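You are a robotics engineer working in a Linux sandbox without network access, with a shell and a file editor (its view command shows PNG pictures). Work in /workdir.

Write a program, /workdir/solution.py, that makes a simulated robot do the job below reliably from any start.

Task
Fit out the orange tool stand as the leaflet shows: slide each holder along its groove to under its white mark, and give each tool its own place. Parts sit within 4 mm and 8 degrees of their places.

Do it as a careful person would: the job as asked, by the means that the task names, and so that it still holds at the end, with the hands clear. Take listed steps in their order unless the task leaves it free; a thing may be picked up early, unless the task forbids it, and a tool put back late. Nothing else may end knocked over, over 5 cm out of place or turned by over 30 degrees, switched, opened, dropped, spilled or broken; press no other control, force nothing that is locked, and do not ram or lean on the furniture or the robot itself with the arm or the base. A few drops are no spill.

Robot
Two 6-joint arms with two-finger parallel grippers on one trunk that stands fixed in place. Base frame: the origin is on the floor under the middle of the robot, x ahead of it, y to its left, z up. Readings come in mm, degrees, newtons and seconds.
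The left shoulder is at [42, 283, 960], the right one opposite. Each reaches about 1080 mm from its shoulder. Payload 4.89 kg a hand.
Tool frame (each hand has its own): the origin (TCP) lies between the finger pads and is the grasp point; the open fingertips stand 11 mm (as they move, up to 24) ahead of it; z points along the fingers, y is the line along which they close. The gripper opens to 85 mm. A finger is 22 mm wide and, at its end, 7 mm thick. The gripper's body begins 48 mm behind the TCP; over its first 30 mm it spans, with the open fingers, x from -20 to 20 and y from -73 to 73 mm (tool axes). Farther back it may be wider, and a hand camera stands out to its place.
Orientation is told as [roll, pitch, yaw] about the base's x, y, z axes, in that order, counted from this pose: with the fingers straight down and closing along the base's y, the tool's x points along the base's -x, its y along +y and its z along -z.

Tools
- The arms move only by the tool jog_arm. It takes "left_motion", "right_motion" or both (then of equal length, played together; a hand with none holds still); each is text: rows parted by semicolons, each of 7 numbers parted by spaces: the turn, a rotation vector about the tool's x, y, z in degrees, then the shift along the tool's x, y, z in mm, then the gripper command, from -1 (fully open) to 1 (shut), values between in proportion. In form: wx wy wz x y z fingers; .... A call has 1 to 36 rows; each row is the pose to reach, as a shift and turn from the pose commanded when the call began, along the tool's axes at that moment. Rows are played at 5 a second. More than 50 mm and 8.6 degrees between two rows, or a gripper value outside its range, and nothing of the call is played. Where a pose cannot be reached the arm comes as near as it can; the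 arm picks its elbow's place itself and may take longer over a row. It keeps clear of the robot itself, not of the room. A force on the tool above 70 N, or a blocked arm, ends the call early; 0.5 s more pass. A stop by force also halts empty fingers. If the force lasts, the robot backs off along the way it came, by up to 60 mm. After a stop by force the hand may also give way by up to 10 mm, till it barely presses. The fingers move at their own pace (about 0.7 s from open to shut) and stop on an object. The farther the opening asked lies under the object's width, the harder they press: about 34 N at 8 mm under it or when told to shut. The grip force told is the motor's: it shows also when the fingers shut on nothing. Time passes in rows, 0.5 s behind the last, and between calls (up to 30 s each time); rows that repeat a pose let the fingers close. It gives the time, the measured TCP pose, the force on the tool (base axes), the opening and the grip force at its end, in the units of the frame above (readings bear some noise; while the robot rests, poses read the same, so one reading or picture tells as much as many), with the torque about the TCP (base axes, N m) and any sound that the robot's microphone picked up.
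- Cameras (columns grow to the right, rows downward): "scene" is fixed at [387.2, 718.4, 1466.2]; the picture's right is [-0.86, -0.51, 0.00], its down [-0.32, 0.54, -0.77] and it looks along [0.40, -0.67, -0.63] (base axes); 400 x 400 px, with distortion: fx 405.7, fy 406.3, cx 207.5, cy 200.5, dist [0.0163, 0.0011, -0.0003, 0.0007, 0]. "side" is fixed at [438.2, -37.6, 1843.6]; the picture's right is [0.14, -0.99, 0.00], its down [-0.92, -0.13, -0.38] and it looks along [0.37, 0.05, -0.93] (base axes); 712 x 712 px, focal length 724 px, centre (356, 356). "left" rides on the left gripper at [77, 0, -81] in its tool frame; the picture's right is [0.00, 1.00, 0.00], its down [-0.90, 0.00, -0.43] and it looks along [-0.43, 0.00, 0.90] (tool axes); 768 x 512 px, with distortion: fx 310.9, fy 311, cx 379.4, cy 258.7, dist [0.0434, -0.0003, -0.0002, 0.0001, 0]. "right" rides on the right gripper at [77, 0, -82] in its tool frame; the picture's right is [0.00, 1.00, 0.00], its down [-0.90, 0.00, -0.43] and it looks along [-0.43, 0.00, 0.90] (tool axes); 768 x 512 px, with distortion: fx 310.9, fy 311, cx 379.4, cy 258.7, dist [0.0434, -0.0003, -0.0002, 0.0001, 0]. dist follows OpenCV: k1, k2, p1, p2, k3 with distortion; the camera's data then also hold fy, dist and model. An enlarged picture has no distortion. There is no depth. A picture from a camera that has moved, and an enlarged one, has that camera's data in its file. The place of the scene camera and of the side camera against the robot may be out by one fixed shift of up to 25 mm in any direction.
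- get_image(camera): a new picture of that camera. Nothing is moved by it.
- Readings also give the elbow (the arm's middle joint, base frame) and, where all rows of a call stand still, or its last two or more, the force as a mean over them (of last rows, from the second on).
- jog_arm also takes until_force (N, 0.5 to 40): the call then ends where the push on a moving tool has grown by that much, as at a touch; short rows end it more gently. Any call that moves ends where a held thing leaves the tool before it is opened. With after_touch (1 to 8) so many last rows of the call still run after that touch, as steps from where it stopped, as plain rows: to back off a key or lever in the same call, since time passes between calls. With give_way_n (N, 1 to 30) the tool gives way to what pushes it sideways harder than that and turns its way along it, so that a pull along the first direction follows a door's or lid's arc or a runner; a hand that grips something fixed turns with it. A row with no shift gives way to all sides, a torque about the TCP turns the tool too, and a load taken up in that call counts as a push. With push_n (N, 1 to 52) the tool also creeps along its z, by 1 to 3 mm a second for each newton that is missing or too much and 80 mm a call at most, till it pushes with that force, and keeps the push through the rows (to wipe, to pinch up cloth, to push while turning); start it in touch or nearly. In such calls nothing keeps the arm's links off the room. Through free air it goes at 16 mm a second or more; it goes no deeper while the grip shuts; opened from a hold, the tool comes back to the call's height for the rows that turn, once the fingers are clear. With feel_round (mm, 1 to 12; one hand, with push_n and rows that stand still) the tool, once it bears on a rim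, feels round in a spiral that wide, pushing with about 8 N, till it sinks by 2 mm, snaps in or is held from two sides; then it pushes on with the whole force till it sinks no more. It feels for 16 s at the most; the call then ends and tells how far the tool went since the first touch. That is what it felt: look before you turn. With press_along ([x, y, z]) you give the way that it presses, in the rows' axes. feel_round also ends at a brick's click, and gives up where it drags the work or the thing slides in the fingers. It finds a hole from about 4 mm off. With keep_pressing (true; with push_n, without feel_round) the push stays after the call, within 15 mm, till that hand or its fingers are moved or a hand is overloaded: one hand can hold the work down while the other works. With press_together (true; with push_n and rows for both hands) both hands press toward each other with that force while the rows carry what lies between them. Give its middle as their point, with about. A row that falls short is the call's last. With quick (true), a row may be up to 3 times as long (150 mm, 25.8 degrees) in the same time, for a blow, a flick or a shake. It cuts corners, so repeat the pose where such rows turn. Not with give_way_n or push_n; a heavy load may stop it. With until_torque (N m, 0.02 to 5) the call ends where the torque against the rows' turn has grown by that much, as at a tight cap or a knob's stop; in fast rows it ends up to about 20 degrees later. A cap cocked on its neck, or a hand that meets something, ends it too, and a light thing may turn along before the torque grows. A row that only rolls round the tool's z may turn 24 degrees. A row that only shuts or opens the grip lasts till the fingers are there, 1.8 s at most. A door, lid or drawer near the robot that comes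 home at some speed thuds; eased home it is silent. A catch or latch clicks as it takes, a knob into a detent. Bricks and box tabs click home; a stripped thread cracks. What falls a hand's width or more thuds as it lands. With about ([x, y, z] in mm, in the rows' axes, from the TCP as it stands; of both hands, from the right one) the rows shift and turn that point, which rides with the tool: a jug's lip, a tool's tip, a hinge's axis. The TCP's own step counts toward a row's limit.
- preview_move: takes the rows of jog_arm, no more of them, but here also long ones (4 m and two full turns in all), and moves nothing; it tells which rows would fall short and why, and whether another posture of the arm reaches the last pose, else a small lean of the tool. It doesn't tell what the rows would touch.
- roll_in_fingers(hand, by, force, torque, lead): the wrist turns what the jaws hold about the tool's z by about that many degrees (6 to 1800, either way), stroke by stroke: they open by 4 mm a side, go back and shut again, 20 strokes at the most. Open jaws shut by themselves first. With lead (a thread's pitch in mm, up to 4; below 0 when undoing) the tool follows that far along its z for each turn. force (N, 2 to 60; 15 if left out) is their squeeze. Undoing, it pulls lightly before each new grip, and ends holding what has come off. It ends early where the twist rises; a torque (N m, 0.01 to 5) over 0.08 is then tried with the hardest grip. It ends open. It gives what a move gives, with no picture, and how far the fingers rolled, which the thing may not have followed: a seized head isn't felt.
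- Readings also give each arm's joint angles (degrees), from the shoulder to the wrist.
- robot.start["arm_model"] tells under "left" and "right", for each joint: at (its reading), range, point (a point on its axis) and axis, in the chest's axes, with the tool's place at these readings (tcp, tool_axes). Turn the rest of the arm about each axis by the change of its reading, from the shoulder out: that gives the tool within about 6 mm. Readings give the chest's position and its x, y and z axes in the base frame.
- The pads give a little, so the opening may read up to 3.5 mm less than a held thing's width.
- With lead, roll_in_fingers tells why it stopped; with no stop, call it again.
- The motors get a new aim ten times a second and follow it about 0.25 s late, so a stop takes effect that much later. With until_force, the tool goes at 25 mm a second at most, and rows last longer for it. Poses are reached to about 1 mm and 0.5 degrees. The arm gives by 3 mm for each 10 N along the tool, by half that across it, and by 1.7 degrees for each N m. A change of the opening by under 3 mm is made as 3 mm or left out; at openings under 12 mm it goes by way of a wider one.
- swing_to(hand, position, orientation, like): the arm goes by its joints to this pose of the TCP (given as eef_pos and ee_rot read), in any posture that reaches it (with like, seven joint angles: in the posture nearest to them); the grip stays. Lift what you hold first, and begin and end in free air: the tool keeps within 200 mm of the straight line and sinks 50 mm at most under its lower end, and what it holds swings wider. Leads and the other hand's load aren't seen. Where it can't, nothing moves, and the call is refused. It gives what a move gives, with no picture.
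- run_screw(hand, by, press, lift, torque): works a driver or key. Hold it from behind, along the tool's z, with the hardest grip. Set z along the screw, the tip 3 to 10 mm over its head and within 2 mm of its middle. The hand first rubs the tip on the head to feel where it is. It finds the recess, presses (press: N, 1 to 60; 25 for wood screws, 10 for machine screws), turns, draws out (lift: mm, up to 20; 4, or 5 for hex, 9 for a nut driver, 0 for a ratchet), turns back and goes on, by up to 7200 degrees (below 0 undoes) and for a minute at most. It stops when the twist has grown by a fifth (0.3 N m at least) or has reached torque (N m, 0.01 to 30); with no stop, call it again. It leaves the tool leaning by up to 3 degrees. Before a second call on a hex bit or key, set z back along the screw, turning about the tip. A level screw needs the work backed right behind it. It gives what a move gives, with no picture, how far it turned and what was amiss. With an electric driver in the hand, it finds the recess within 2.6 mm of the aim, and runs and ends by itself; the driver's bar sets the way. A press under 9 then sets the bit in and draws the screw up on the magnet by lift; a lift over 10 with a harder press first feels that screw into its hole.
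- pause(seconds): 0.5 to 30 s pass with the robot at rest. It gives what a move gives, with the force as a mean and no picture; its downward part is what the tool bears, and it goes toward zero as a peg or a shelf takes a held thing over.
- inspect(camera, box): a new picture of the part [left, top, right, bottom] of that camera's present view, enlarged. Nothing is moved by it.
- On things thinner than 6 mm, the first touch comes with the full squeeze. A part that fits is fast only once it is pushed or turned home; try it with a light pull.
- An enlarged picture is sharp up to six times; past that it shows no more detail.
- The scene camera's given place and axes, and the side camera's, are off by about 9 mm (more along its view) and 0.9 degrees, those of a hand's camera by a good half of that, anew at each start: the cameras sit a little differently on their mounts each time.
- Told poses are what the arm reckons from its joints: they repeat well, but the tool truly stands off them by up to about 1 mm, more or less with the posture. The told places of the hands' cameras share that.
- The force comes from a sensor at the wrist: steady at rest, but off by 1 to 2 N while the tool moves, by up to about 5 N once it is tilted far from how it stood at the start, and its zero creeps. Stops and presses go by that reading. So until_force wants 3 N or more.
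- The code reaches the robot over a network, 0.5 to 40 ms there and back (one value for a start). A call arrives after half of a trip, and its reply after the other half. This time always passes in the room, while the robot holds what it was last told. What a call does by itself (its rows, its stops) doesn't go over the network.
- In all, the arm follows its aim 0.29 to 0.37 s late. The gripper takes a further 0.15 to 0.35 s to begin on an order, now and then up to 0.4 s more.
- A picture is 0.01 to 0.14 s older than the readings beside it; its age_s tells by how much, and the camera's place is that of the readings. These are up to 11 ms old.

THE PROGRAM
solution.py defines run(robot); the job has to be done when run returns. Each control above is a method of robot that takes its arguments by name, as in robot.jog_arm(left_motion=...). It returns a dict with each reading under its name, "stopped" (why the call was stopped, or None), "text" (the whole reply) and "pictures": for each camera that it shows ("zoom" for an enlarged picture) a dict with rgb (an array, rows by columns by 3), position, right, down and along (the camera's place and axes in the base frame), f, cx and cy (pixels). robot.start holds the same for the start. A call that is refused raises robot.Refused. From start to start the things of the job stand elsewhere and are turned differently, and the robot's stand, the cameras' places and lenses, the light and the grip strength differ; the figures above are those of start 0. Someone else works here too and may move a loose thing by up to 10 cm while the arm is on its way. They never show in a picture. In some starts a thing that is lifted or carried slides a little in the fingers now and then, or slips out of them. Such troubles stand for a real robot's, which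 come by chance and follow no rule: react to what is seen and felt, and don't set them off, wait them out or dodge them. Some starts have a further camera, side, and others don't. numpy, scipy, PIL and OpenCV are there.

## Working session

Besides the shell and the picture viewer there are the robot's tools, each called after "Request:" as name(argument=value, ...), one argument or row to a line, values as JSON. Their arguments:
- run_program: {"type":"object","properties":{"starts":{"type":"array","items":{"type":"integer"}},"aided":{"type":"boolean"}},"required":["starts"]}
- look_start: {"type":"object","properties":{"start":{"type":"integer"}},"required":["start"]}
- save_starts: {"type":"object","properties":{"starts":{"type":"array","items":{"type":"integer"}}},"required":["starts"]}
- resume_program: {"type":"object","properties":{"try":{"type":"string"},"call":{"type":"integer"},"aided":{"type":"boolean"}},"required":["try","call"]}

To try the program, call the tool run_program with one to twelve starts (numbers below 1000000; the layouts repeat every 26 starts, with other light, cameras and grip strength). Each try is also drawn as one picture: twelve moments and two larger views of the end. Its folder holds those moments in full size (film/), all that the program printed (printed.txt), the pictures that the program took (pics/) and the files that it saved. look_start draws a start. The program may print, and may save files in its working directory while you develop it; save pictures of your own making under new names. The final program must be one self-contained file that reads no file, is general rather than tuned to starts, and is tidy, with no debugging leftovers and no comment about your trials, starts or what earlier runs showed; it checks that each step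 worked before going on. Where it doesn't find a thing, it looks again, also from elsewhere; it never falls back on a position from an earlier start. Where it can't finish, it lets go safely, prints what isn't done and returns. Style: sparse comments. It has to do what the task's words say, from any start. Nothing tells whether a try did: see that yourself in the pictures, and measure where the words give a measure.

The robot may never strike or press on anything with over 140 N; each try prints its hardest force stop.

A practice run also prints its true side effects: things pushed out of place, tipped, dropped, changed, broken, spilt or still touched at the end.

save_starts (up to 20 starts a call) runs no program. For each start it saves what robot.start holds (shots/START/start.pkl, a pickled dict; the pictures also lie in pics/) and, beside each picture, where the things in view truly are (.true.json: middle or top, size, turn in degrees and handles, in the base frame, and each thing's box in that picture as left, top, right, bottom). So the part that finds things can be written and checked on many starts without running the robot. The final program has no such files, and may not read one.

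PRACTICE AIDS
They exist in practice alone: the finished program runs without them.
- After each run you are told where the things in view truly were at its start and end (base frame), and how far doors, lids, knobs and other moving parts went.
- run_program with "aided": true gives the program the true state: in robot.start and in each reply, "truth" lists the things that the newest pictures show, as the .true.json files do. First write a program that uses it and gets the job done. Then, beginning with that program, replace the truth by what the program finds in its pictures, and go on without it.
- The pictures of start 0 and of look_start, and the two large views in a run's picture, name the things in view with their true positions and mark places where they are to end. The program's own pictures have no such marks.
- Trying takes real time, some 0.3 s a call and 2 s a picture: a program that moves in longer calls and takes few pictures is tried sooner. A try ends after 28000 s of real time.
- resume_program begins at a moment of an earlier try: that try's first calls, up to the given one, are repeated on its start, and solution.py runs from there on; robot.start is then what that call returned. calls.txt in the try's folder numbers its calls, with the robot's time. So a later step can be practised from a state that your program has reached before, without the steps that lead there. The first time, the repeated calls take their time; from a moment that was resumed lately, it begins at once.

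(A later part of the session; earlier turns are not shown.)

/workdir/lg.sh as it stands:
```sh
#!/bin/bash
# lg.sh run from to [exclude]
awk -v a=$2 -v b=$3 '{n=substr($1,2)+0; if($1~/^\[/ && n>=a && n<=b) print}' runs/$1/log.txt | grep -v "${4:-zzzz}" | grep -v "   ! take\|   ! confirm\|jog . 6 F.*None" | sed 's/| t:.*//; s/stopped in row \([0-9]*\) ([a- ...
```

View /workdir/runs/038_start15/film.png

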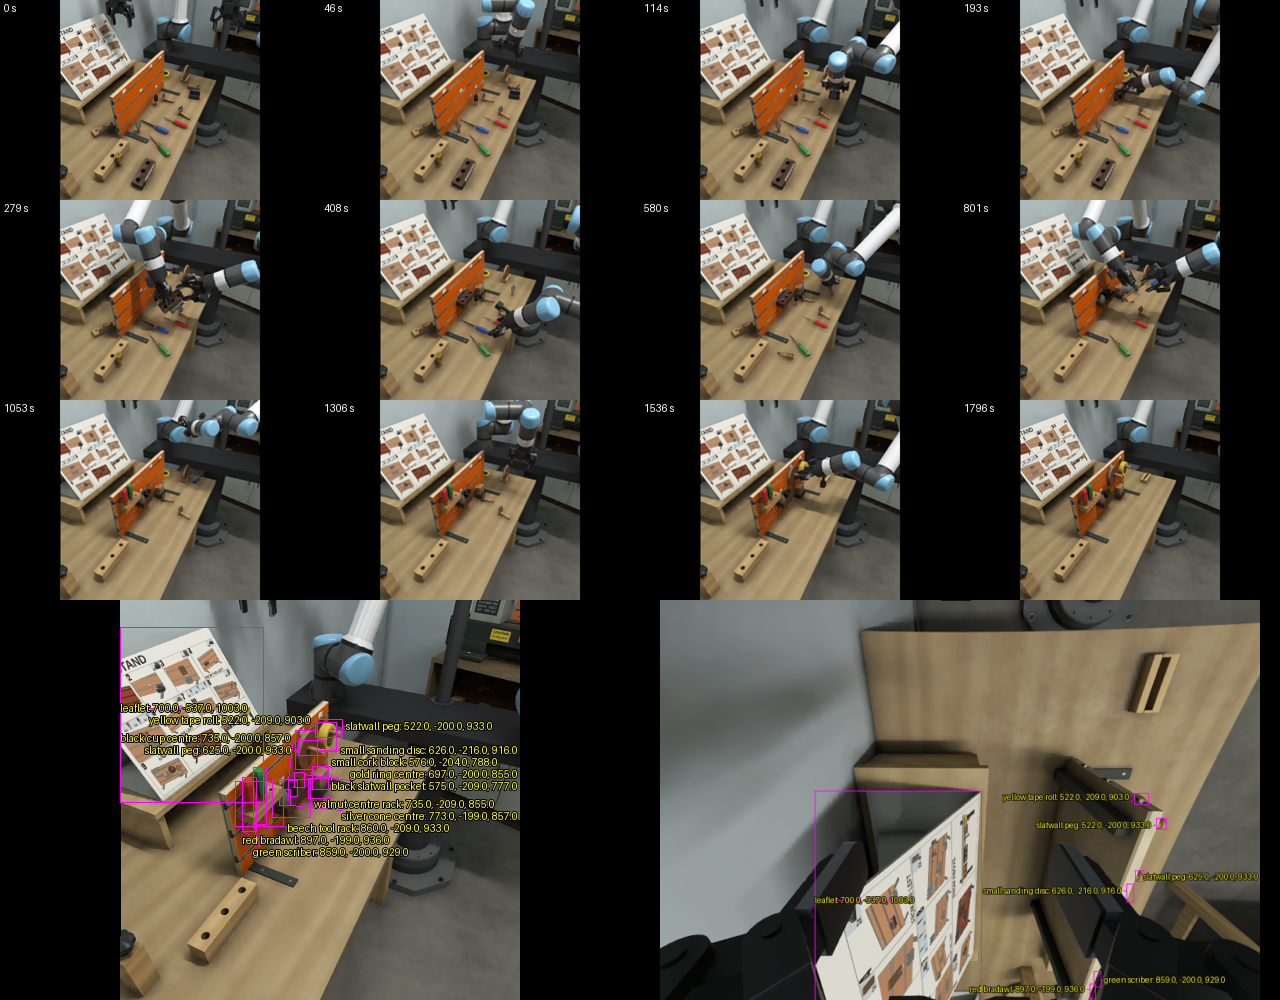

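```bash
cd /workdir && grep -h "REFUSED" runs/03[2-8]*/log.txt | cut -c1-420 | head -20; echo; grep -c "  swing " runs/03[2-8]*/log.txt | tr '\n' ' '; echo; sed -n '/^\[46[89]/,/^\[476/p' runs/038_start15/log.txt | cut -c1-330 | tail -12
```

```text
[344 t815 c157]    REFUSED swing_to it found no way there; nothing moved {'hand': 'left', 'position': [767.2092877450982, -161.8863091153597, 1059.1216043302204], 'orientation': [-103.2415705253777, 28.72215803189412, -11.191811809016526], 'like': [15.848961348641637, 55.1493002411475, 0.0, 53.27238837998351, 65.20441017861452, -15.999999999999996, -14.97050926302881]}
[469 t1084 c192]    REFUSED swing_to it found no way there; nothing moved {'hand': 'left', 'position': [344.12777819055026, -217.6597182042996, 1035.892482249834], 'orientation': [78.51064461362954, 47.76770835008511, 123.06708252108024], 'like': [34.302977417861314, 34.85955621262842, 0.0, 78.11918049885251, 52.03787391525573, 16.0, 69.76389617007109]}
[471 t1090 c197]    REFUSED swing_to it found no way there; nothing moved {'hand': 'left', 'position': [425.6627649307792, -222.98755531986814, 1038.0399388298638], 'orientation': [78.91109889744165, 45.23101847121097, 127.39552449422234], 'like': [30.66098431338129, 41.04339584000486, 0.0, 67.186324731059, 47.66272419496343, 15.999999999999998, 72.70336164330193]}
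[473 t1095 c201]    REFUSED swing_to it found no way there; nothing moved {'hand': 'left', 'position': [281.69004254861045, -203.46483169759236, 1031.828336196395], 'orientation': [76.4728583687537, 41.75052851732862, 121.60431845171142], 'like': [36.779714948453886, 27.216487951736546, 0.0, 91.18941871861361, 67.68506529023968, 15.999999999999998, 85.62195711300451]}
[232 t544 c103]    REFUSED swing_to it found no way there; nothing moved {'hand': 'left', 'position': [798.9108629272097, 91.59977469407715, 960.1116418710349], 'orientation': [-104.18395018460532, 67.87345458259495, 4.943009597705345], 'like': [-3.000282986193696, 45.596802927053986, 0.0, 79.49741014456929, 54.6568412340776, -16.0, -2.655142528651912]}

runs/032_start10/log.txt:0 runs/032_start11/log.txt:0 runs/032_start12/log.txt:0 runs/032_start6/log.txt:0 runs/032_start7/log.txt:2 runs/032_start8/log.txt:0 runs/033_start14/log.txt:0 runs/033_start16/log.txt:0 runs/033_start17/log.txt:0 runs/033_start19/log.txt:0 runs/033_start21/log.txt:0 runs/033_start22/log.txt:0 runs/033_start23/log.txt:2 runs/034_start17/log.txt:0 runs/034_start19/log.txt:0 runs/034_start23/log.txt:0 runs/034_start9/log.txt:0 runs/035_start11/log.txt:0 runs/036_start11/log.txt:0 runs/037_start10/log.txt:2 runs/037_start14/log.txt:0 runs/037_start2/log.txt:0 runs/037_start4/log.txt:0 runs/038_start15/log.txt:6 runs/038_start23/log.txt:0 runs/038_start24/log.txt:2 runs/038_start9/log.txt:4 
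[470 t1084 c192]   hold [ 0.49 -0.41  0.06  0.31  0.18  0.  ] 2 0.82 best 0.83/131
[470 t1084 c196]  set_down
[471 t1090 c197]    REFUSED swing_to it found no way there; nothing moved {'hand': 'left', 'position': [425.6627649307792, -222.98755531986814, 1038.0399388298638], 'orientation': [78.91109889744165, 45.23101847121097, 127.39552449422234], 'like': [30.66098431338129, 41.04339584000486, 0.0, 67.186324731059, 47.66272419496343, 15
[471 t1090 c197]   ! set_down the wrist did not swing over
[472 t1090 c197]    look 108 l
[472 t1090 c197]   hold [ 0.08  0.22 -0.11 -0.06  0.06 -0.05] 2 0.83 best 0.83/132
[472 t1090 c201]  set_down
[473 t1095 c201]    REFUSED swing_to it found no way there; nothing moved {'hand': 'left', 'position': [281.69004254861045, -203.46483169759236, 1031.828336196395], 'orientation': [76.4728583687537, 41.75052851732862, 121.60431845171142], 'like': [36.779714948453886, 27.216487951736546, 0.0, 91.18941871861361, 67.68506529023968,
[473 t1095 c201]   ! set_down the wrist did not swing over
[474 t1101 c201]    jog l 4 F [-3.3 -4.6 -3.6] op 24.8 stopped in row 27 (left hand): the force on the tool changed by as muc 
[474 t1101 c201]   let_go blue tool [  58.21 -378.13  183.64]
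[476 t1104 c201] DO blue tool
```

```bash
cd /workdir && grep -n "nudge\|stroke\|  ! \|found\|  put" runs/038_start24/log.txt | cut -c1-200; echo; ./lg.sh 038_start9 380 570 "look\|find\|board\|jog\|hold " | head -120
```

```text
98:[77 t203 c61]  nudge walnut rack [  -0.01   -0.   -174.14   48.39  273.2     0.09]
99:[77 t203 c64]   stroke left None
100:[77 t203 c65]   stroke right None
101:[77 t203 c67]   stroke left None
102:[77 t203 c70]   stroke right (np.float64(18.4), array([-34.81,  46.23,   0.  ]), array([-99.85, 113.56,  48.15, 139.14, 208.2 , 154.17]), 'blue tool', [])
120:[95 t258 c72]   ! set_down there is no room to put the blue tool down
121:[95 t258 c72]   ! nudge there is no room to put the blue tool down
122:[95 t258 c72]   ! do there is no room to put the blue tool down
126:[96 t258 c74]   ! set_down there is no room to put the blue tool down
130:[97 t258 c75]   ! set_down there is no room to put the blue tool down
144:[110 t292 c81]  found blue tool [1112.06 -379.56  750.16] [ 89.54  10.68  10.67 177.23 262.43  10.19]
148:[113 t306 c84]   ! confirm the walnut rack has moved
149:[113 t306 c84]   ! take the walnut rack has moved
150:[113 t306 c84]   ! do the walnut rack has moved
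219:[186 t508 c132]   put gold centre [ 514.52 -727.36  777.44] [  -0.     -0.   -127.88   -0.55 -400.7     0.  ]
387:[351 t857 c173]  nudge blue tool [ 89.54  10.68  10.67 177.23 262.43  10.19]
388:[351 t857 c177]   ! nudge the blue tool is out of reach
389:[351 t857 c177]   ! do the blue tool is out of reach
395:[352 t857 c187]  nudge blue tool [ 89.54  10.68  10.67 177.23 262.43  10.19]
396:[352 t857 c190]   ! nudge the blue tool is out of reach
397:[352 t857 c190]   ! do the blue tool is out of reach
562:[461 t1098 c218]  nudge blue tool [ 89.54  10.68  10.67 177.23 262.43  10.19]
563:[461 t1098 c222]   ! nudge the blue tool is out of reach
564:[461 t1098 c222]   ! do the blue tool is out of reach
570:[462 t1098 c233]  nudge blue tool [ 89.54  10.68  10.67 177.23 262.43  10.19]
571:[462 t1098 c237]   ! nudge the blue tool is out of reach
572:[462 t1098 c237]   ! do the blue tool is out of reach

[380 feel [0.4 60.4 -1.1] 13 s [0. 0.6 0. ]
[381 true True [-1.5 56.71 0.95] [-0.75 3.82 -0.16]
[383 let_go outer peg [-3.73 -178.23 169.44]
[387 holder outer peg 0.7 1 0.76 best 0.76/158
[387 check outer peg [-0. 0.73 0. ] [0.73 0. ] 0.76/158
[387 DO tape
[387 take tape right cost 2.3 w 76 z [0.25 0.05 -0.97] x [0.94 0.2 0.26]
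[390 confirm tape [0.18 0.31 -0.3 0.26 -0.05 0.28] 0.86
[397 grasped right 75.9 [1.5 0.6 0.2]
[397 held 75.9 [1.5 0.6 0.2]
[397 bring
[399 at z [0.97 0.13 -0.2 ] x [-0.24 0.48 -0.84]
[400 holder outer peg None 1 0.00 best 0.00/0
[405 let_go tape [-18.25 -177.43 164. ]
[408 holder outer peg 0.7 1 0.80 best 0.80/66
[408 check tape [-0.68 0.14 -0.6 ] [0.91 1.36] 0.78/141
[408 DO disc
[408 take disc right cost 2.1 w 12 z [0. -0.28 -0.96] x [-0. 0.96 -0.28]
[410 confirm disc [-0.36 -0.33 2.07 0.01 0.75 -0.13] 0.64
[417 grasped right 12.0 [0.8 -0.4 0.3]
[417 held 12.0 [0.8 -0.4 0.3]
[417 bring
[419 at z [0.03 0. -1. ] x [0.01 -1. -0. ]
[420 holder inner peg -0.1 1 0.76 best 0.76/195
[425 let_go disc [-42. -75.12 176.07]
[429 holder inner peg 0.3 1 0.87 best 0.87/144
[429 check disc [-29.1 0.7 0.49] [29.11 0.2 ] 0.43/115
[429 push disc [29.09 -0. 0.74]
[435 pushed [29.04 -0. 0.73]
[437 holder inner peg -0.1 1 0.77 best 0.77/69
[437 check disc [0.41 0.78 -0.04] [0.88 0.84] 0.80/150
[437 DO pocket
[439 holder pocket 0.9 1 0.73 best 0.73/100
[439 check pocket [-0. 0.9 0. ] [0.9 0. ] 0.73/100
[439 DO cork block
[440 holder pocket 0.9 1 0.71 best 0.71/100
[440 check cork block [1.04 0.51 0.62] [1.32 2.11] 0.84/86
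[440 DO walnut rack
[442 holder walnut rack 20.5 14 0.49 best 0.78/141
[442 check walnut rack [-0. 20.52 0. ] [20.52 0. ] 0.47/160
[442 push walnut rack [2. -0. -0.]
[448 pushed [0. 0. 0.]
[450 holder walnut rack 22.8 1 0.79 best 0.79/146
[450 check walnut rack [-0. 22.84 0. ] [22.84 0. ] 0.79/146
[450 push walnut rack [-0. -25.84 -0. ]
[450 push walnut rack [-0. -25.84 -0. ]
[452 swing [39.08 54.27 0. 76.86 111.52 -16. -51.44] [0.02 -0.27 0. 0.04 -0.92 0.3 -0.76] None
[458 pushed [-0. -26.12 -0. ]
[458 pushed [-0. -26.12 -0. ]
[460 swing [34.3 54.84 0. 66.72 103.63 16. -103.16] [-0. 0.06 0. -0.02 0.17 0.1 0.36] None
[462 holder walnut rack -17.1 14 0.63 best 0.82/155
[462 check walnut rack [-0. -17.11 0. ] [17.11 0. ] 0.56/178
[462 push walnut rack [2. -0. -0.]
[469 pushed [0. 0. 0.]
[471 holder walnut rack -23.0 1 0.74 best 0.74/162
[471 check walnut rack [-0. -22.97 0. ] [22.97 0. ] 0.74/162
[471 push walnut rack [0. 25.97 0. ]
[471 push walnut rack [0. 25.97 0. ]
[478 pushed [0. 26.49 0. ]
[478 pushed [0. 26.49 0. ]
[480 holder walnut rack 4.3 1 0.83 best 0.83/142
[480 check walnut rack [-0. 4.32 0. ] [4.32 0. ] 0.83/142
[480 push walnut rack [2. -0. -0.]
[487 pushed [0.01 -0. -0. ]
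[489 holder walnut rack 18.0 14 0.50 best 0.88/132
[489 check walnut rack [-0. 17.99 0. ] [17.99 0. ] 0.51/138
[489 push walnut rack [-0. -20.99 -0. ]
[489 push walnut rack [-0. -20.99 -0. ]
[491 swing [37.34 63.92 0. 57.22 101.43 -16. 25.83] [-0.04 -0.12 0. 0.08 0.07 0.2 0.27] None
[497 pushed [-0. -18.46 -0. ]
[497 pushed [-0. -18.46 -0. ]
[499 swing [-15.13 0.01 0. 86.27 46.46 16. -73.37] [0.03 0.09 0. -0.07 -0.36 0. -0.43] None
[503 holder walnut rack 0.7 1 0.83 best 0.83/154
[503 check walnut rack [-0. 0.66 0. ] [0.66 0. ] 0.83/154
[503 DO gold centre
[504 holder walnut rack 0.6 1 0.86 best 0.86/151
[504 check gold centre [-0.61 0.69 0.21] [0.95 0.49] 0.78/89
[504 DO black centre
[505 holder walnut rack 0.6 1 0.85 best 0.85/151
[505 check black centre [-0.24 0.12 0.03] [0.27 0.3 ] 0.80/84
[505 DO silver centre
[506 holder walnut rack 0.6 1 0.85 best 0.85/157
[506 check silver centre [-0.04 0.1 0.86] [0.87 1.42] 0.70/50
[506 DO beech rack
[508 holder beech rack 9.5 14 0.57 best 0.82/133
[508 check beech rack [-0. 9.52 0. ] [9.52 0. ] 0.48/132
[508 push beech rack [2. -0. -0.]
[515 pushed [0.03 -0. -0. ]
[517 holder beech rack 10.0 1 0.81 best 0.81/184
[517 check beech rack [-0. 9.98 0. ] [9.98 0. ] 0.81/184
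[517 push beech rack [-0. -12.98 -0. ]
[523 pushed [-0. -12.13 -0. ]
[525 holder beech rack -1.9 1 0.80 best 0.80/127
[525 check beech rack [-0. -1.87 0. ] [1.87 0. ] 0.80/127
[525 DO blue tool
[526 holder beech rack -1.9 1 0.82 best 0.82/126
[526 check blue tool [-0.25 0.43 -0.32] [0.59 0.3 ] 0.68/108
[526 DO green tool
[527 holder beech rack -1.9 1 0.80 best 0.80/126
[527 check green tool [-0.97 1.14 0.55] [1.6 1.13] 0.72/97
[527 DO red tool
[528 holder beech rack -1.9 1 0.81 best 0.81/127
[528 check red tool [-1. 1.07 0.99] [1.77 1.33] 0.64/85
[528 DO inner peg
[530 holder inner peg -4.8 14 0.55 best 0.55/74
[530 check inner peg [-0. -4.79 0. ] [4.79 0. ] 0.31/79
[530 push inner peg [0. 7.79 0. ]
[530 push inner peg [0. 7.79 0. ]
[537 pushed [0. 7.38 0. ]
[537 pushed [0. 7.38 0. ]
[539 holder inner peg 2.3 14 0.63 best 0.63/79
[539 check inner peg [-0. 2.27 0. ] [2.27 0. ] 0.21/80
[539 DO outer peg
[541 holder outer peg 0.8 1 0.79 best 0.79/117
[541 check outer peg [-0. 0.85 0. ] [0.85 0. ] 0.79/117
[541 DO tape
[542 holder outer peg 0.8 1 0.79 best 0.79/116
[542 check tape [-1.22 -0.15 -0.84] [1.49 1.12] 0.73/137
[542 DO disc
[543 holder inner peg 2.2 1 0.67 best 0.67/74
```

```bash
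cd /workdir && ./lg.sh 038_start9 526 580 "find\|jog\|hold " | head -90; ./lg.sh 038_start24 77 112 "find\|board" 
```

```text
[526 look 102 l
[526 board [-0.64 0.04 0.2 ] 0.62/587
[526 holder beech rack -1.9 1 0.82 best 0.82/126
[526 check blue tool [-0.25 0.43 -0.32] [0.59 0.3 ] 0.68/108
[526 DO green tool
[527 look 103 l
[527 board [-0.67 -0.02 0.25] 0.62/588
[527 holder beech rack -1.9 1 0.80 best 0.80/126
[527 check green tool [-0.97 1.14 0.55] [1.6 1.13] 0.72/97
[527 DO red tool
[528 look 104 l
[528 board [-0.72 -0.04 0.33] 0.62/589
[528 holder beech rack -1.9 1 0.81 best 0.81/127
[528 check red tool [-1. 1.07 0.99] [1.77 1.33] 0.64/85
[528 DO inner peg
[530 look 105 l
[530 board [-0.4 0.38 -0.02] 0.61/611
[530 holder inner peg -4.8 14 0.55 best 0.55/74
[530 check inner peg [-0. -4.79 0. ] [4.79 0. ] 0.31/79
[530 push inner peg [0. 7.79 0. ]
[530 push inner peg [0. 7.79 0. ]
[537 pushed [0. 7.38 0. ]
[537 pushed [0. 7.38 0. ]
[539 look 106 l
[539 board [-0.34 0.22 -0.11] 0.60/634
[539 holder inner peg 2.3 14 0.63 best 0.63/79
[539 check inner peg [-0. 2.27 0. ] [2.27 0. ] 0.21/80
[539 DO outer peg
[541 look 107 l
[541 board [0.14 0.82 -0.06] 0.61/495
[541 holder outer peg 0.8 1 0.79 best 0.79/117
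[541 check outer peg [-0. 0.85 0. ] [0.85 0. ] 0.79/117
[541 DO tape
[542 look 108 l
[542 board [0.08 0.81 -0.09] 0.62/494
[542 holder outer peg 0.8 1 0.79 best 0.79/116
[542 check tape [-1.22 -0.15 -0.84] [1.49 1.12] 0.73/137
[542 DO disc
[543 look 109 l
[543 board [-0.16 0.78 -0.17] 0.61/491
[543 holder inner peg 2.2 1 0.67 best 0.67/74
[545 look 110 l
[545 board [-0.57 0.14 0.32] 0.57/555
[545 holder inner peg 2.1 14 0.55 best 0.55/78
[547 look 111 l
[547 board [-0.52 0.55 0.26] 0.66/651
[547 holder inner peg 1.7 14 0.54 best 0.54/79
[547 ! check the disc is not on the stand
[547 ! do the disc is not on the stand
[547 DO disc
[548 look 112 l
[548 board [-0.42 0.63 0.38] 0.62/746
[548 holder inner peg 1.8 14 0.53 best 0.53/179
[548 check inner peg [-0. 1.84 0. ] [1.84 0. ] 0.30/171
[548 push inner peg [-0. -1.84 -0. ]
[554 pushed [-0. -1.59 -0. ]
[556 look 113 l
[556 board [-0.24 0.5 -0.11] 0.61/785
[556 holder inner peg None 14 0.38 best 0.38/179
[558 look 114 l
[558 board [-0.16 0.76 0.06] 0.62/895
[558 holder inner peg None 14 0.39 best 0.39/173
[561 look 115 l
[561 board [-0.07 0.58 -0.21] 0.52/541
[561 holder inner peg None 14 0.39 best 0.39/179
[561 ! check the inner peg is not on the stand
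[561 ! do the inner peg is not on the stand
[561 DO beech rack
[563 look 116 l
[563 board [-0.42 0.2 -0.1 ] 0.68/422
[563 holder beech rack -2.4 1 0.77 best 0.77/131
[563 check beech rack [-0. -2.45 0. ] [2.45 0. ] 0.77/131
[563 DO walnut rack
[565 look 117 l
[565 board [-0.45 0.55 0.29] 0.54/483
[565 holder walnut rack 0.5 1 0.83 best 0.83/150
[565 check walnut rack [-0. 0.51 0. ] [0.51 0. ] 0.83/150
[566 end
[77 look 23 r
[77 holder pocket 0.0 1 0.75 best 0.75/101
[77 check cork block [1.56 0.45 0.86] [1.84 1.78] 0.82/95
[77 DO walnut rack
[77 nudge walnut rack [-0.01 -0. -174.14 48.39 273.2 0.09]
[77 stroke left None
[77 stroke right None
[77 stroke left None
[77 stroke right (np.float64(18.4), array([-34.81, 46.23, 0. ]), array([-99.85, 113.56, 48.15, 139.14, 208.2 , 154.17]), 'blue tool', [])
[77 take blue tool right cost -17.5 w 24.6 z [0.5 -0.5 -0.71] x [0.5 -0.5 0.71]
[79 look 24 r
[79 confirm blue tool [0.22 -0.06 0. 0.19 -0.4 -0.03] 0.76
[86 grasped right 24.8 [-2.2 0.4 0.7]
[86 held 24.8 [-2.2 0.4 0.7]
[87 look 25 r
[87 hold [-0.61 4.12 0.41 -3.77 -0.32 2.1 ] 2 0.81 best 0.81/145
[90 look 26 r
[90 hold [-2.92 -2.15 -3.07 1.49 -1.51 -0.45] 2 0.73 best 0.74/149
[91 jog r 3 F [-3.2 -0.8 1.2] op 24.8 None 
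[92 jog r 7 F [-3. -1.8 0.3] op 24.8 None 
[93 TEXT the right forearm leant on something, up to 5 N
[95 look 27 r
[95 hold [-0.83 -2.53 -1.35 2.1 -0.21 -1.12] 2 0.73 best 0.75/146
[95 set_down
[95 ! set_down there is no room to put the blue tool down
[95 ! nudge there is no room to put the blue tool down
[95 ! do there is no room to put the blue tool down
[96 look 28 r
[96 hold [0.18 -0.05 0.19 0.05 0.08 -0.04] 2 0.75 best 0.75/150
[96 set_down
[96 ! set_down there is no room to put the blue tool down
[97 look 29 r
[97 hold [0.01 -0. -0.01 0.01 0.01 -0.01] 2 0.74 best 0.75/150
[97 set_down
[97 ! set_down there is no room to put the blue tool down
[98 jog r 4 F [-4.7 -0.8 1.4] op 24.8 stop 16: the arm was blocked (forearm on someth [-11.7 69.2 0. 32.5 126.7 54.5 -37.1]
[98 TEXT the right forearm leant on something, up to 80 N
[98 let_go blue tool [97.75 263.49 89.49]
[99 TEXT the right forearm leant on something, up to 38 N
[100 TEXT the right forearm leant on something, up to 7 N
[100 DO walnut rack
[100 seek blue tool
[103 look 30 r
[105 look 31 r
[107 look 32 r
[110 look 33 r
[110 found blue tool [1112.06 -379.56 750.16] [89.54 10.68 10.67 177.23 262.43 10.19]
[110 take walnut rack right cost 5.6 w 70.0 z [0.57 -0.44 -0.7 ] x [0.53 -0.46 0.72]
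```

```bash
cd /workdir && cat t28.py t40.py ds.py su.py | head -150
```

```text
exec(open('/workdir/lib.py').read())
run,name=sys.argv[1:3]; ims=[]
for i in map(int,sys.argv[3:]):
    s=shot(run,i); v=s['view']; n=shot(run,i+1); sh=SHAPES['peg' if 'peg' in name else name]
    hold=n['hold'] if n['load']==name and s['load']==name else None
    T=s['T']@hold if hold is not None else s['parts'][name][0]
    ims.append(support(v,sh,T,size=380))
    if s['load']==name: ims.append(support(v,sh,s['T']@s['hold'],size=380))
mont([cv2.copyMakeBorder(i,0,380-i.shape[0],0,380-i.shape[1],0) for i in ims],'/tmp/m.png',4)
exec(open('/workdir/lib.py').read())
# t40.py run x y z half n...  : crops round a base-frame point, with all modelled parts overlaid
run=sys.argv[1]; P=np.array(list(map(float,sys.argv[2:5]))); half=float(sys.argv[5]); ims=[]
for i in map(int,sys.argv[6:]):
    s=shot(run,i); v=s['view']; c=v.project(P[None])[0]; r=half*v.f/norm(P-v.T[:3,3])
    lo=np.maximum(c-r,0).astype(int); hi=np.minimum(c+r,v.size).astype(int)
    if (hi-lo).min()<10: continue
    k=380/max(hi-lo); im=(255*(v.rgb[...,::-1]/255.)**0.7).astype(np.uint8); im=cv2.resize(im[lo[1]:hi[1],lo[0]:hi[0]],None,fx=k,fy=k,interpolation=cv2.INTER_CUBIC)
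    if not os.environ.get('BARE'):
      n=shot(run,i+1)
      for name,(T,_) in n['parts'].items():
        if T is None or name==n['load']: continue
        sh=SHAPES['peg' if 'peg' in name else name]; j=sh.visible(apply(inv(T),v.T[:3,3]))
        for p in (v.project(apply(T,sh.points[j]))-lo+0.5)*k-0.5:
            if np.abs(p).max()<1000: cv2.circle(im,(int(p[0]*16),int(p[1]*16)),12,(0,255,0),-1,cv2.LINE_AA,4)
    im=im[::-1,::-1].copy(); cv2.putText(im,str(i),(3,14),0,0.5,(255,255,0),1)
    ims.append(cv2.copyMakeBorder(im,0,380-im.shape[0],0,380-im.shape[1],0))
mont(ims,'/tmp/m.png',4)
exec(open('/workdir/lib.py').read())
import re
def looks(run):
    out={}; 
    for l in open(f'/workdir/runs/{run}/log.txt'):
        m=re.match(r'\[(\d+) .*look (\d+) ',l)
        if m: out[int(m[2])]=int(m[1])
        if '] survey' in l: ns=max(out)
    return out,ns
def views(run,ns):
    L,n0=looks(run); M={}
    for n in range(n0+1,max(L)+1):
        s=pickle.load(open(f'/workdir/runs/{run}/v{n:03d}.pkl','rb')); M.setdefault(s['hand'],s['mount']); B=s['board']
        if len(M)==2: break
    V=[]
    for n in ns:
        s=shot(run,n); s['view'].mount=M.get(s['hand'],s['mount']); s['view'].n=n; V.append(s['view'])
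    return V,B
def shop(B,parts=None):
    w=Workshop.__new__(Workshop); w.rng=np.random.default_rng(1)
    w.fixed={n:Body(n,s) for n,s in furniture().items()}; w.board=w.fixed['board']
    for b in w.fixed.values(): b.T=B
    w.parts={name: Part(name, model) for kind, model in MODELS.items() for name in (("inner peg", "outer peg") if kind == "peg" else (kind,))}
    w.unexplored=Body('u',plain(box((0,1),(0,1),(0,1))))
    for k,(T,p) in (parts or {}).items(): w.parts[k].T,w.parts[k].placed=T,p
    return w
def state(run,n): return pickle.load(open(f'/workdir/runs/{run}/v{n:03d}.pkl','rb'))['parts']
exec(open('/workdir/mock.py').read().split("if __"+"name__")[0])
def setup(s):
    B,P=layout(s); r=Mock(s); w=Sim(r); w.robot=r; w.B,w.P,w.out=B,P,[]; w.survey(); return w
def restore(run,n):
    s=shot(run,n); r=Mock(int(run.split('start')[1])%26); w=Sim(r); w.robot=r; w.B,w.P,w.out=s['board'],{k:T for k,(T,_) in s['parts'].items()},[]; w.survey()
    for k,(_,p) in s['parts'].items(): w.parts[k].placed=p
    arm=w.left if s['hand']=='left' else w.right
    for a in w.arms:
        a.q=s['q'] if a is arm else a.rest; a.T=a.aim=r.T[a.hand]=tool_poses(a.hand,a.q)[0]; r.r[a.hand+'_joint angles']=np.insert(a.q,2,0)
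    arm.opening=arm.asked=s['opening']
    if s['load']: arm.load,arm.hold=w.parts[s['load']],s['hold']; arm.asked-=11; r.width[arm.hand]=s['opening']+1.5
    return w,arm,s
```

```bash
cd /workdir && python3 t40.py 038_start9 860 -75 930 80 105 106 109 110 111 112 113 115 && echo ok
```

```text
ok
```

View /tmp/m.png

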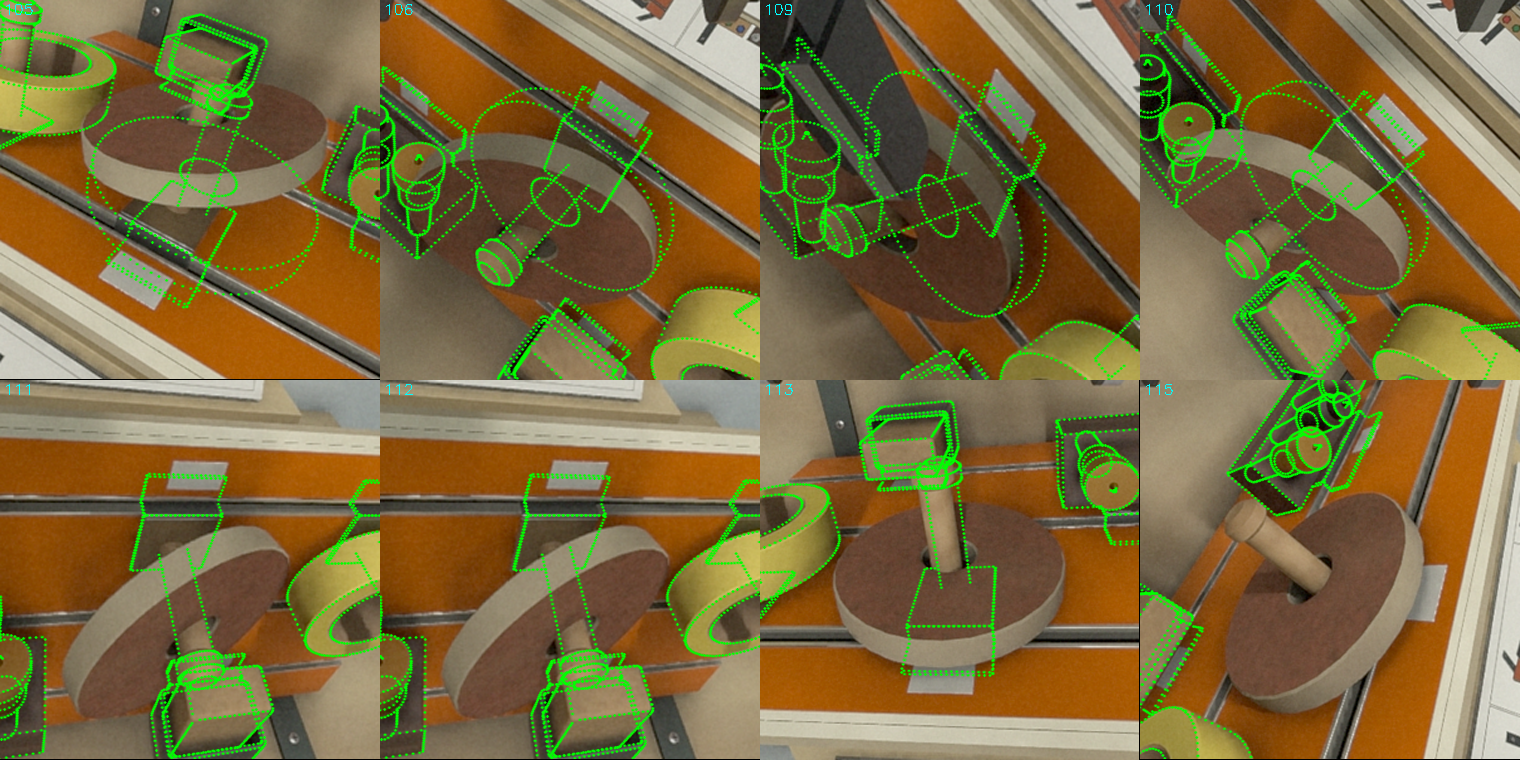

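```bash
cd /workdir && for r in runs/03[2-48]_start* runs/037_start*; do echo -n "$(basename $r): W "; grep "holder walnut rack" $r/log.txt | awk '{t=$2; sub("t","",t); v=$7; if(v!="None" && (NR==1 || (v-last>1.5 || last-v>1.5))) {printf "%s@%s ", v, t; last=v}}'; echo -n " | B "; grep "holder beech rack" $r/log.txt | awk '{t=$2; sub("t","",t); v=$7; if(v!="None" && (NR==1 || (v-last>1.5 || last-v>1.5))) {printf "%s@%s ", v, t; last=v}}'; echo; done
```

```text
032_start10: W 175.1@403 0.7@426  | B 37.6@587 0.8@602 
032_start11: W 175.5@360 1.2@385  | B 36.8@668 1.5@683 
032_start12: W 174.8@339 -0.3@366  | B 37.1@535 0.8@551 
032_start6: W 175.7@339 -0.7@364  | B 43.1@540 -0.5@556 
032_start7: W 175.6@346 -0.7@372 -4.9@498 1.5@1001  | B 37.4@595 -0.3@611 
032_start8: W 175.4@294 0.5@319  | B 43.9@565 0.3@581 
033_start14: W 174.3@277 0.6@302  | B 37.2@502 1.0@519 
033_start16: W 175.3@309 0.7@334  | B 37.3@546 0.1@561 
033_start17: W 175.1@434 -0.0@458  | B 43.3@1262 0.1@1283 
033_start19: W 174.7@405 0.6@430  | B 37.9@873 0.5@888 
033_start21: W 175.6@277 0.3@302  | B 37.3@649 0.9@664 2.8@804 
033_start22: W 174.9@297 -0.1@322 1.6@441  | B 37.9@580 0.5@595 
033_start23: W 174.8@396 -0.4@420  | B 37.4@654 0.1@670 
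034_start17: W 175.6@348 0.2@372  | B 37.4@582 0.1@598 2.6@753 
034_start19: W 175.9@344 0.6@368  | B 37.4@602 0.5@617 2.6@758 
034_start23: W 175.0@286 -0.1@311  | B 36.6@496 1.1@511 
034_start9: W 174.7@293 0.6@318  | B 36.8@589 1.1@605 
038_start15: W 21.6@349 2.0@367 -0.4@377  | B 0.2@879 
038_start23: W 172.9@305 0.1@331  | B 36.8@654 0.0@674 
038_start24: W -1.6@435  | B -2.3@743 0.2@760 
038_start9: W 175.5@336 -0.1@360 20.5@956 22.8@971 -17.1@1003 -23.0@1023 4.3@1044 18.0@1063 0.7@1105  | B 38.2@590 -0.1@606 9.5@1108 -1.9@1141 
037_start10: W 175.3@373 0.4@397  | B 
037_start14: W 174.6@291 0.1@316  | B 36.9@521 1.0@538 
037_start2: W 174.3@1001 -0.2@1026  | B 37.2@1294 0.9@1315 
037_start4: W 175.0@629 0.7@658  | B 37.8@820 -0.2@836 
```

```bash
cd /workdir && cat src/d_parts.py src/b_stand.py
```

```text
# ---------------------------------------------------------------- the parts
# A holder's frame has the stand's axes when it hangs, and starts at the lower edge of its back plate.

NECK, PEG_HEIGHT, HOLE_DEPTH, HOLE_PITCH = 35.8, 14.0, -27.5, 38.0
SPARE, THIN = 14.0, 6.0


def hung(name, y):
    """A holder's pose in the stand's frame when it hangs in its groove."""
    return shift(0, y, MARKS[name][1] - NECK - 0.65) @ turn(EY, -1.45)


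def tongue(width):
    y = (-width / 2, width / 2)
    return [box((-1.6, 0), y, (0, NECK + 1.6)), box((-1.6, 7.9), y, (NECK, NECK + 1.6)), box((6.3, 7.9), y, (NECK, 51.5))]


def rack_shape(height, bore):
    holes = [(ring(bore, z) + (HOLE_DEPTH, y, 0), normal)
             for y in (-HOLE_PITCH, 0, HOLE_PITCH) for z, normal in ((height, EZ), (0, -EZ))]
    return Shape([box((-45.6, -1.6), (-56, 56), (0, height)), *tongue(70)], holes)


def pocket_shape():
    body = Solid(np.vstack([outline((-43.6, -1.6), (-31, 31), z, 4) for z in (0, 31.7)]))
    return Shape([body, *tongue(50)], [(outline((-41.2, -4), (-28.6, 28.6), 31.7, 1.6), EZ)])


def peg_shape():
    axis = shift(0, 0, PEG_HEIGHT) @ turn(EY, -90)
    return Shape([lathe((6.5, 1.6), (6.5, 54), frame=axis), lathe((6.5, 52), (8.5, 54), (8.5, 59), (5, 61.8), frame=axis),
                  *tongue(34)], spacing=2)


def centre_shape(*head):
    return Shape([lathe((5, 0), (6, 1.5), (7, 40))] + [lathe(*profile) for profile in head], spacing=2)


def tool_shape(*shaft):
    handle = lathe((8, 11.2), (12.3, 20), (12.3, 66), (8.5, 74), sides=6)
    return Shape([handle, lathe((7.75, 0), (7.75, 11.2)), lathe(*shaft, sides=12)])


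def cork_shape(radius=3.0):
    inner = np.array([14, 25, 33]) - radius
    signs = np.array(list(itertools.product((-1, 1), repeat=3)))
    bulge = unit(np.array([p for p in itertools.product((0, 0.45, 1), repeat=3) if max(p) == 1]))
    body = Solid(np.vstack([sign * (inner + radius * bulge) for sign in signs]))
    ridges = [(np.array([a, b]) * inner + radius * unit(a + b), unit(a + b))
              for a, b in itertools.combinations(signs, 2) if a @ b == 1]
    return Shape([body], ridges)


def ring_shape(outer, inner, thickness):
    z = thickness / 2
    return Shape([lathe((outer, -z), (outer, z), sides=36)], [(ring(inner, z), EZ), (ring(inner, -z), -EZ)])


def spins(count, *flips):
    """The turns about z, and the half turns about other axes, that leave a part as it was."""
    turns = [turn(EZ, 360 * k / count) for k in range(count)]
    return np.array(turns + [T @ turn(axis, 180) for axis in flips for T in turns])


class Model:
    """A kind of part. paint is its colour against the bench's and the spread of that, seen at the core points;
    bare metal has two more such pairs for when it has fallen over and mirrors the ceiling or the board.
    It is laid out with the direction down downward, if propped in a stand then so far over the bench.
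    A grip is a middle, a closing axis, a width and a cost. walls is the shape of a hollow part as fingers meet it."""

    def __init__(self, shape, paint, core, down, grips, symmetries=spins(1), propped=0, walls=None):
        self.shape, self.paint, self.core, self.grips = shape, np.reshape(paint, (-1, 2, 3)), np.array(core, float), grips
        self.symmetries, self.balls, self.walls = symmetries, shape.balls(), walls or shape
        self.round, self.propped = len(symmetries) >= 24, propped
        self.balance = np.average(self.balls[:, :3], axis=0, weights=self.balls[:, 3] ** 2)
        self.rests = self.resting_poses(down)
        self.rests[0][2, 3] += propped

    def resting_poses(self, down):
        """The poses in which it can stay on the bench with its core over the origin, the usual one first."""
        hull = ConvexHull(self.shape.extent)
        planes, (a, b, c) = hull.equations, np.swapaxes(hull.points[hull.simplices], 0, 1)
        feet = self.balance - (planes @ np.r_[self.balance, 1])[:, None] * planes[:, :3]
        steady = planes[((feet @ planes[:, :3].T + planes[:, 3]).max(axis=1) < 0.3) & (norm(np.cross(b - a, c - a)) > 4), :3]
        downs = [min(steady, key=lambda normal: angle(normal, down)) if np.max(steady @ down) > 0.99 else down]
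        for normal in steady:
            if np.max(self.symmetries[:, :3, :3] @ normal @ np.transpose(downs)) < 0.96:
                downs.append(normal)
        turns = [swing(normal, -EZ) for normal in downs]
        return [shift(*-apply(T, self.core).mean(axis=0)[:2], -apply(T, self.shape.extent)[:, 2].min()) @ T for T in turns]

    def steady(self, T):
        """Whether a pose is one of resting firmly in the usual way."""
        return not self.propped and np.max(T[2, :3] @ self.symmetries[:, :3, :3] @ self.rests[0][2, :3]) > 0.9995

    def outlines(self):
        """For each of DIRECTIONS, evenly picked edge points that show from there, and the edges' directions."""
        rows = []
        for direction in DIRECTIONS:
            index = self.shape.visible(self.shape.middle + 300 * direction)
            length = np.cumsum(self.shape.weight[index] * norm(np.cross(self.shape.along[index], direction)))
            rows.append(index[np.searchsorted(length, (np.arange(40) + 0.5) / 40 * length[-1])])
        return self.shape.points[rows].astype(np.float32), self.shape.along[rows].astype(np.float32)

    def grasps(self):
        """Tool poses in the part's frame, one of each symmetric set, with their widths and costs."""
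        rows, known = [], set()
        x, z = np.meshgrid(np.arange(-10, 11, 2.0), np.arange(-35, 0, 2.0))
        for middle, axis, width, cost in self.grips:
            pads = np.array([np.c_[x.ravel(), np.full(x.size, y), z.ravel() + fingertip(width)] for y in (-width / 2, width / 2)])
            hand = np.vstack([gripper(width + 4), gripper(width + SPARE), moved(shift(0, 0, -20), gripper(width + SPARE))])
            for tilt, spin, depth in itertools.product(range(0, 360, 15), (0, 180), (1, 4, 7.5, 12, 17)):
                T = shift(middle) @ swing(EY, axis) @ turn(EY, tilt) @ turn(EZ, spin) @ shift(0, 0, depth - fingertip(width))
                key = min(map(tuple, (self.symmetries @ T)[:, :3].reshape(-1, 12).round(2)))
                touch = min(self.walls.distance(apply(T, pads)) < 1.5, key=sum)
                if key not in known and sum(touch) > 17 and np.min(self.walls.distance(apply(T, hand[:, :3])) - hand[:, 3]) > 0.5:
                    weak = 60 / sum(touch) + (5 / z.ravel()[touch].mean()) ** 4
                    rows.append((T, width, cost + weak + 4 * (1 - self.in_sight(inv(T), width)) ** 2))
                known.add(key)
        return tuple(map(np.array, zip(*rows)))

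    def lifting_costs(self):
        """The grasps' costs, raised for those that do not come from above when the part rests as usual."""
        grasps, _, own = self.grasps
        down = -self.rests[0][2, :3] @ self.symmetries[:, :3, :3]
        steep = np.max(grasps[:, :3, 2] @ down.T - np.abs(grasps[:, :3, 1] @ down.T), axis=1)
        return own + 12 * np.maximum(0.6 - steep, 0)

    def in_sight(self, hold, width):
        """The share of the part's outline that the camera of the hand that holds it sees."""
        eye = CAMERA[:3, 3]
        side = np.argmax(DIRECTIONS @ (apply(inv(hold), eye) - self.shape.middle))
        points = apply(hold, self.outlines[0][side])
        local = apply(inv(CAMERA), points)
        seen = np.all(np.abs(local[:, :2]) < local[:, 2:] * (1.15, 0.75), axis=1) & ~behind(gripper(width)[:-3], eye, points)
        return np.mean(seen & ~self.shape.hides(apply(inv(hold), eye), self.outlines[0][side]))


def directions(count):
    z, a = np.linspace(-1, 1, 2 * count + 1)[1::2], 2.39996 * np.arange(count)
    return np.c_[np.sqrt(1 - z * z) * np.cos(a), np.sqrt(1 - z * z) * np.sin(a), z]


DIRECTIONS = directions(120)


def rack_model(height, bore, paint):
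    grips = [((-23.6, side * y, height / 2), EX, 44, 0) for y in (47, 51) for side in (-1, 1)]
    grips += [((-30, y, height / 2), EZ, height, 1) for y in (-44, -19, 19, 44)]
    grips += [((-0.8, 0, 40), EY, 70, 3), ((-18.85, 0, height - 2), EX, 53.5, 2)]
    grips += [((7.1, y, 47), EX, 1.6, 8) for y in (-30, 0, 30)]
    return Model(rack_shape(height, bore), paint, [(-30, y, 12) for y in (-47, -19, 19, 47)], -EZ, grips)


def pocket_model(paint):
    sides = [box((x, x + 2.4), (-31, 31), (0, 31.7)) for x in (-43.6, -4)] + [box((-43.6, -1.6), (y, y + 2.4), (0, 31.7)) for y in (-31, 28.6)]
    grips = [((-25, 0, 18), EY, 62, 0), ((-21.8, 0, 15), EX, 43.6, 1), ((-17.85, 0, 30), EX, 51.5, 2)]
    grips += [((-42.4, y, 27), EX, 2.4, 6) for y in (-14, 0, 14)] + [((-25, y, 27), EY, 2.4, 6) for y in (-29.8, 29.8)]
    return Model(pocket_shape(), paint, [(-24, y, 16) for y in (-15, 0, 15)], -EZ, grips,
                 walls=plain(*sides, *tongue(50), box((-43.6, -1.6), (-31, 31), (0, 4))))


def centre_model(paint, width, levels, *head):
    grips = [((0, 0, z), EY, width, 0) for z in levels] + [((0, 0, 24), EY, 13.2, 1)]
    return Model(centre_shape(*head), paint, [(0, 0, 50), (0, 0, 60)], -EZ, grips, spins(24))


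def tool_model(paint, *shaft):
    grips = [((0, 0, z), EX, 24.6, cost) for z, cost in ((36, 0), (50, 0), (22, 3), (66, 3))] + [((0, 0, 3), EX, 15.5, 6)]
    grips += [((0, 0, z), EX, 2 * shaft[0][0] - 0.5, 10) for z in (-14, -32)]
    return Model(tool_shape(*shaft), paint, [(0, 0, z) for z in (25, 40, 55)], -EY, grips, spins(6))


def models():
    wood = (0, 0.085, 0.075), (0.3, 0.035, 0.04)
    return {
        "red tool": tool_model([(-0.8, 0.92, -0.15), (0.4, 0.25, 0.12)], (2, 0), (2, -50), (0.3, -60)),
        "green tool": tool_model([(0, -0.7, 0.2), (0.35, 0.2, 0.15)], (2.25, 0), (2.25, -65), (0.3, -75)),
        "blue tool": tool_model([(-0.35, -0.52, -0.78), (0.35, 0.15, 0.15)], (3, 0), (1.6, -85)),
        "tape": Model(ring_shape(38, 25, 24), [(0.1, 0, 0.5), (0.5, 0.08, 0.25)], ring(31.5, 0, 8), -EZ,
                      [((0, 0, 0), EY, 76, 0)], spins(24, EX)),
        "disc": Model(ring_shape(50, 13, 12), [(-0.8, 0.25, 0.04), (0.5, 0.15, 0.08)], ring(35, 0, 8), -EX,
                      [((0, y, 0), EZ, 12, 0) for y in (28, 33)], spins(24), 5.5),
        "gold centre": centre_model([(-0.35, 0.16, 0.7), (0.45, 0.14, 0.25)], 24.8, (63,), [(10.4, 40), (10.4, 60)],
                                    [(10.4, 58), (12.4, 60), (12.4, 70)], [(2, 70), (0.3, 75)]),
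        "walnut rack": rack_model(27.7, 7.6, [(-0.8, 0.07, -0.11), (0.4, 0.06, 0.08)]),
        "pocket": pocket_model([(-0.7, -0.13, -0.22), (0.4, 0.08, 0.12)]),
        "beech rack": rack_model(21.7, 4.5, wood),
        "cork block": Model(cork_shape(), wood,
                            [(0, y, z) for y in (-10, 10) for z in (-15, 15)], -EX,
                            [((0, 0, z), axis, width, 0) for z in (5, 19) for axis, width in ((EY, 50), (EX, 28))]
                            + [((0, 0, 0), EZ, 66, 0)], spins(2, EX)),
        "black centre": centre_model([(-1.2, -0.04, -0.11), (0.45, 0.08, 0.1)], 21.8, (54,),
                                     [(10.9, 40), (10.9, 63.7), (8, 67)], [(8, 66), (8, 74)], [(2, 74), (0.3, 79)]),
        "silver centre": centre_model([(-0.43, -0.03, -0.09), (0.25, 0.07, 0.09), (0.2, -0.14, -0.27), (0.35, 0.07, 0.07),
                                       (-0.3, 0.1, -0.16), (0.25, 0.13, 0.08)], 24, (50, 56), [(12, 40), (12, 60), (0.3, 80)]),
        "peg": Model(peg_shape(), wood, [(x, 0, PEG_HEIGHT) for x in (-22, -36, -50)], -EZ,
                     [((-30, 0, PEG_HEIGHT), axis, 13, 0) for axis in (EY, EZ)] + [((-0.8, 0, 28), EY, 34, 2)])}


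class Part(Body):
    def __init__(self, name, model):
        super().__init__(name, model.shape)
        self.model, self.last_seen, self.tenants = model, None, []
        self.placed = self.examined = False

    @property
    def contents(self):
        return [part for part in self.tenants if part.placed]

    def move(self, T):
        for part in self.contents:
            part.T = T @ inv(self.T) @ part.T
        self.T = T

    @property
    def middle(self):
        return apply(self.T, self.shape.middle)

    def off(self, T):
        """How far it is from a pose, in mm and degrees, whichever way round it may be."""
        degrees = min(apart(self.T @ S, T)[1] for S in self.model.symmetries)
        if len(self.model.symmetries) >= 6:
            degrees = min(angle(self.T[:3, :3] @ S[:3, 2], T[:3, 2]) for S in self.model.symmetries)
        return norm(self.middle - apply(T, self.shape.middle)), degrees


# ---------------------------------------------------------------- the stand and the bench
# The stand's frame lies on the bench under the middle of the board's face: x into the board, y left, z up.

BOARD_END, BOARD_TOP = 230.0, 240.0
BOTTOM_GROOVE, MIDDLE_GROOVE, TOP_GROOVE = GROOVES = 48.7, 126.7, 204.7
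MARKS = {"pocket": (-125.0, BOTTOM_GROOVE), "walnut rack": (35.0, MIDDLE_GROOVE), "beech rack": (160.0, TOP_GROOVE),
         "inner peg": (-75.0, TOP_GROOVE), "outer peg": (-178.0, TOP_GROOVE)}
MARK_CENTRES = np.array([(0, y, z + 20) for y, z in MARKS.values()])
BENCH_LOW, BENCH_HIGH = np.array([-282.0, -451.0]), np.array([205.0, 720.0])


def face_line(y, z):
    return np.array([(0, y[0], z[0]), (0, y[1], z[0]), (0, y[1], z[1]), (0, y[0], z[1])], float), -EX


def board_shape():
    levels = [4.5] + [z + d for z in GROOVES for d in (-2.0, 9.2)] + [BOARD_TOP]
    slats = [face_line((-BOARD_END, BOARD_END), levels[i:i + 2]) for i in range(0, 8, 2)]
    marks = [face_line((y + 11.5, y - 11.5), (z - 6.8, z + 8.1)) for _, y, z in MARK_CENTRES]
    return Shape([], slats + marks, plain=[box((0, 18), (-BOARD_END, BOARD_END), (4, BOARD_TOP))], orange=True)


def plain(*solids):
    return Shape([], plain=solids)


def furniture():
    """What stands fixed around the board."""
    feet = [box((-121, 41), (y - 12, y + 12), (0, 5)) for y in (-195, 195)]
    posts = [box((18, 38), (y - 12, y + 12), (0, 232)) for y in (-195, 195)]
    leaflet = box((0, 60), (-252, 252), (-10, 305), shift(211, 0, 123) @ turn(EY, 27.8))
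    holes = [(ring(7.7, 45) + (-46, 346 + y, 0), EZ) for y in (-58, 0, 58)]
    return {"bench": plain(box((-282, 411), (-451, 1400), (-60, 0))),
            "wall": plain(box((435, 600), (-1500, 1500), (0, 1500))),
            "board": board_shape(),
            "feet": Shape(feet),
            "posts": Shape(posts),
            "shelf": plain(box((208, 460), (-245, 245), (0, 110)), leaflet),
            "block": Shape([box((-66, -26), (261, 431), (0, 45))], holes),
            "disc stand": Shape([box((-115, -75), (-419, -315), (0, 26))]),
            "clamp post": plain(box((-5, 45), (480, 530), (0, 142))),
            "bowl kit": plain(box((-240, -125), (483, 960), (0, 24)), box((-125, -85), (572, 960), (0, 24)),
                              lathe((66, 0), (66, 42), frame=shift(10, 635, 0)), box((-125, 65), (738, 960), (0, 50))),
            "bowl leaflet": plain(box((150, 420), (610, 1100), (0, 300)))}
```

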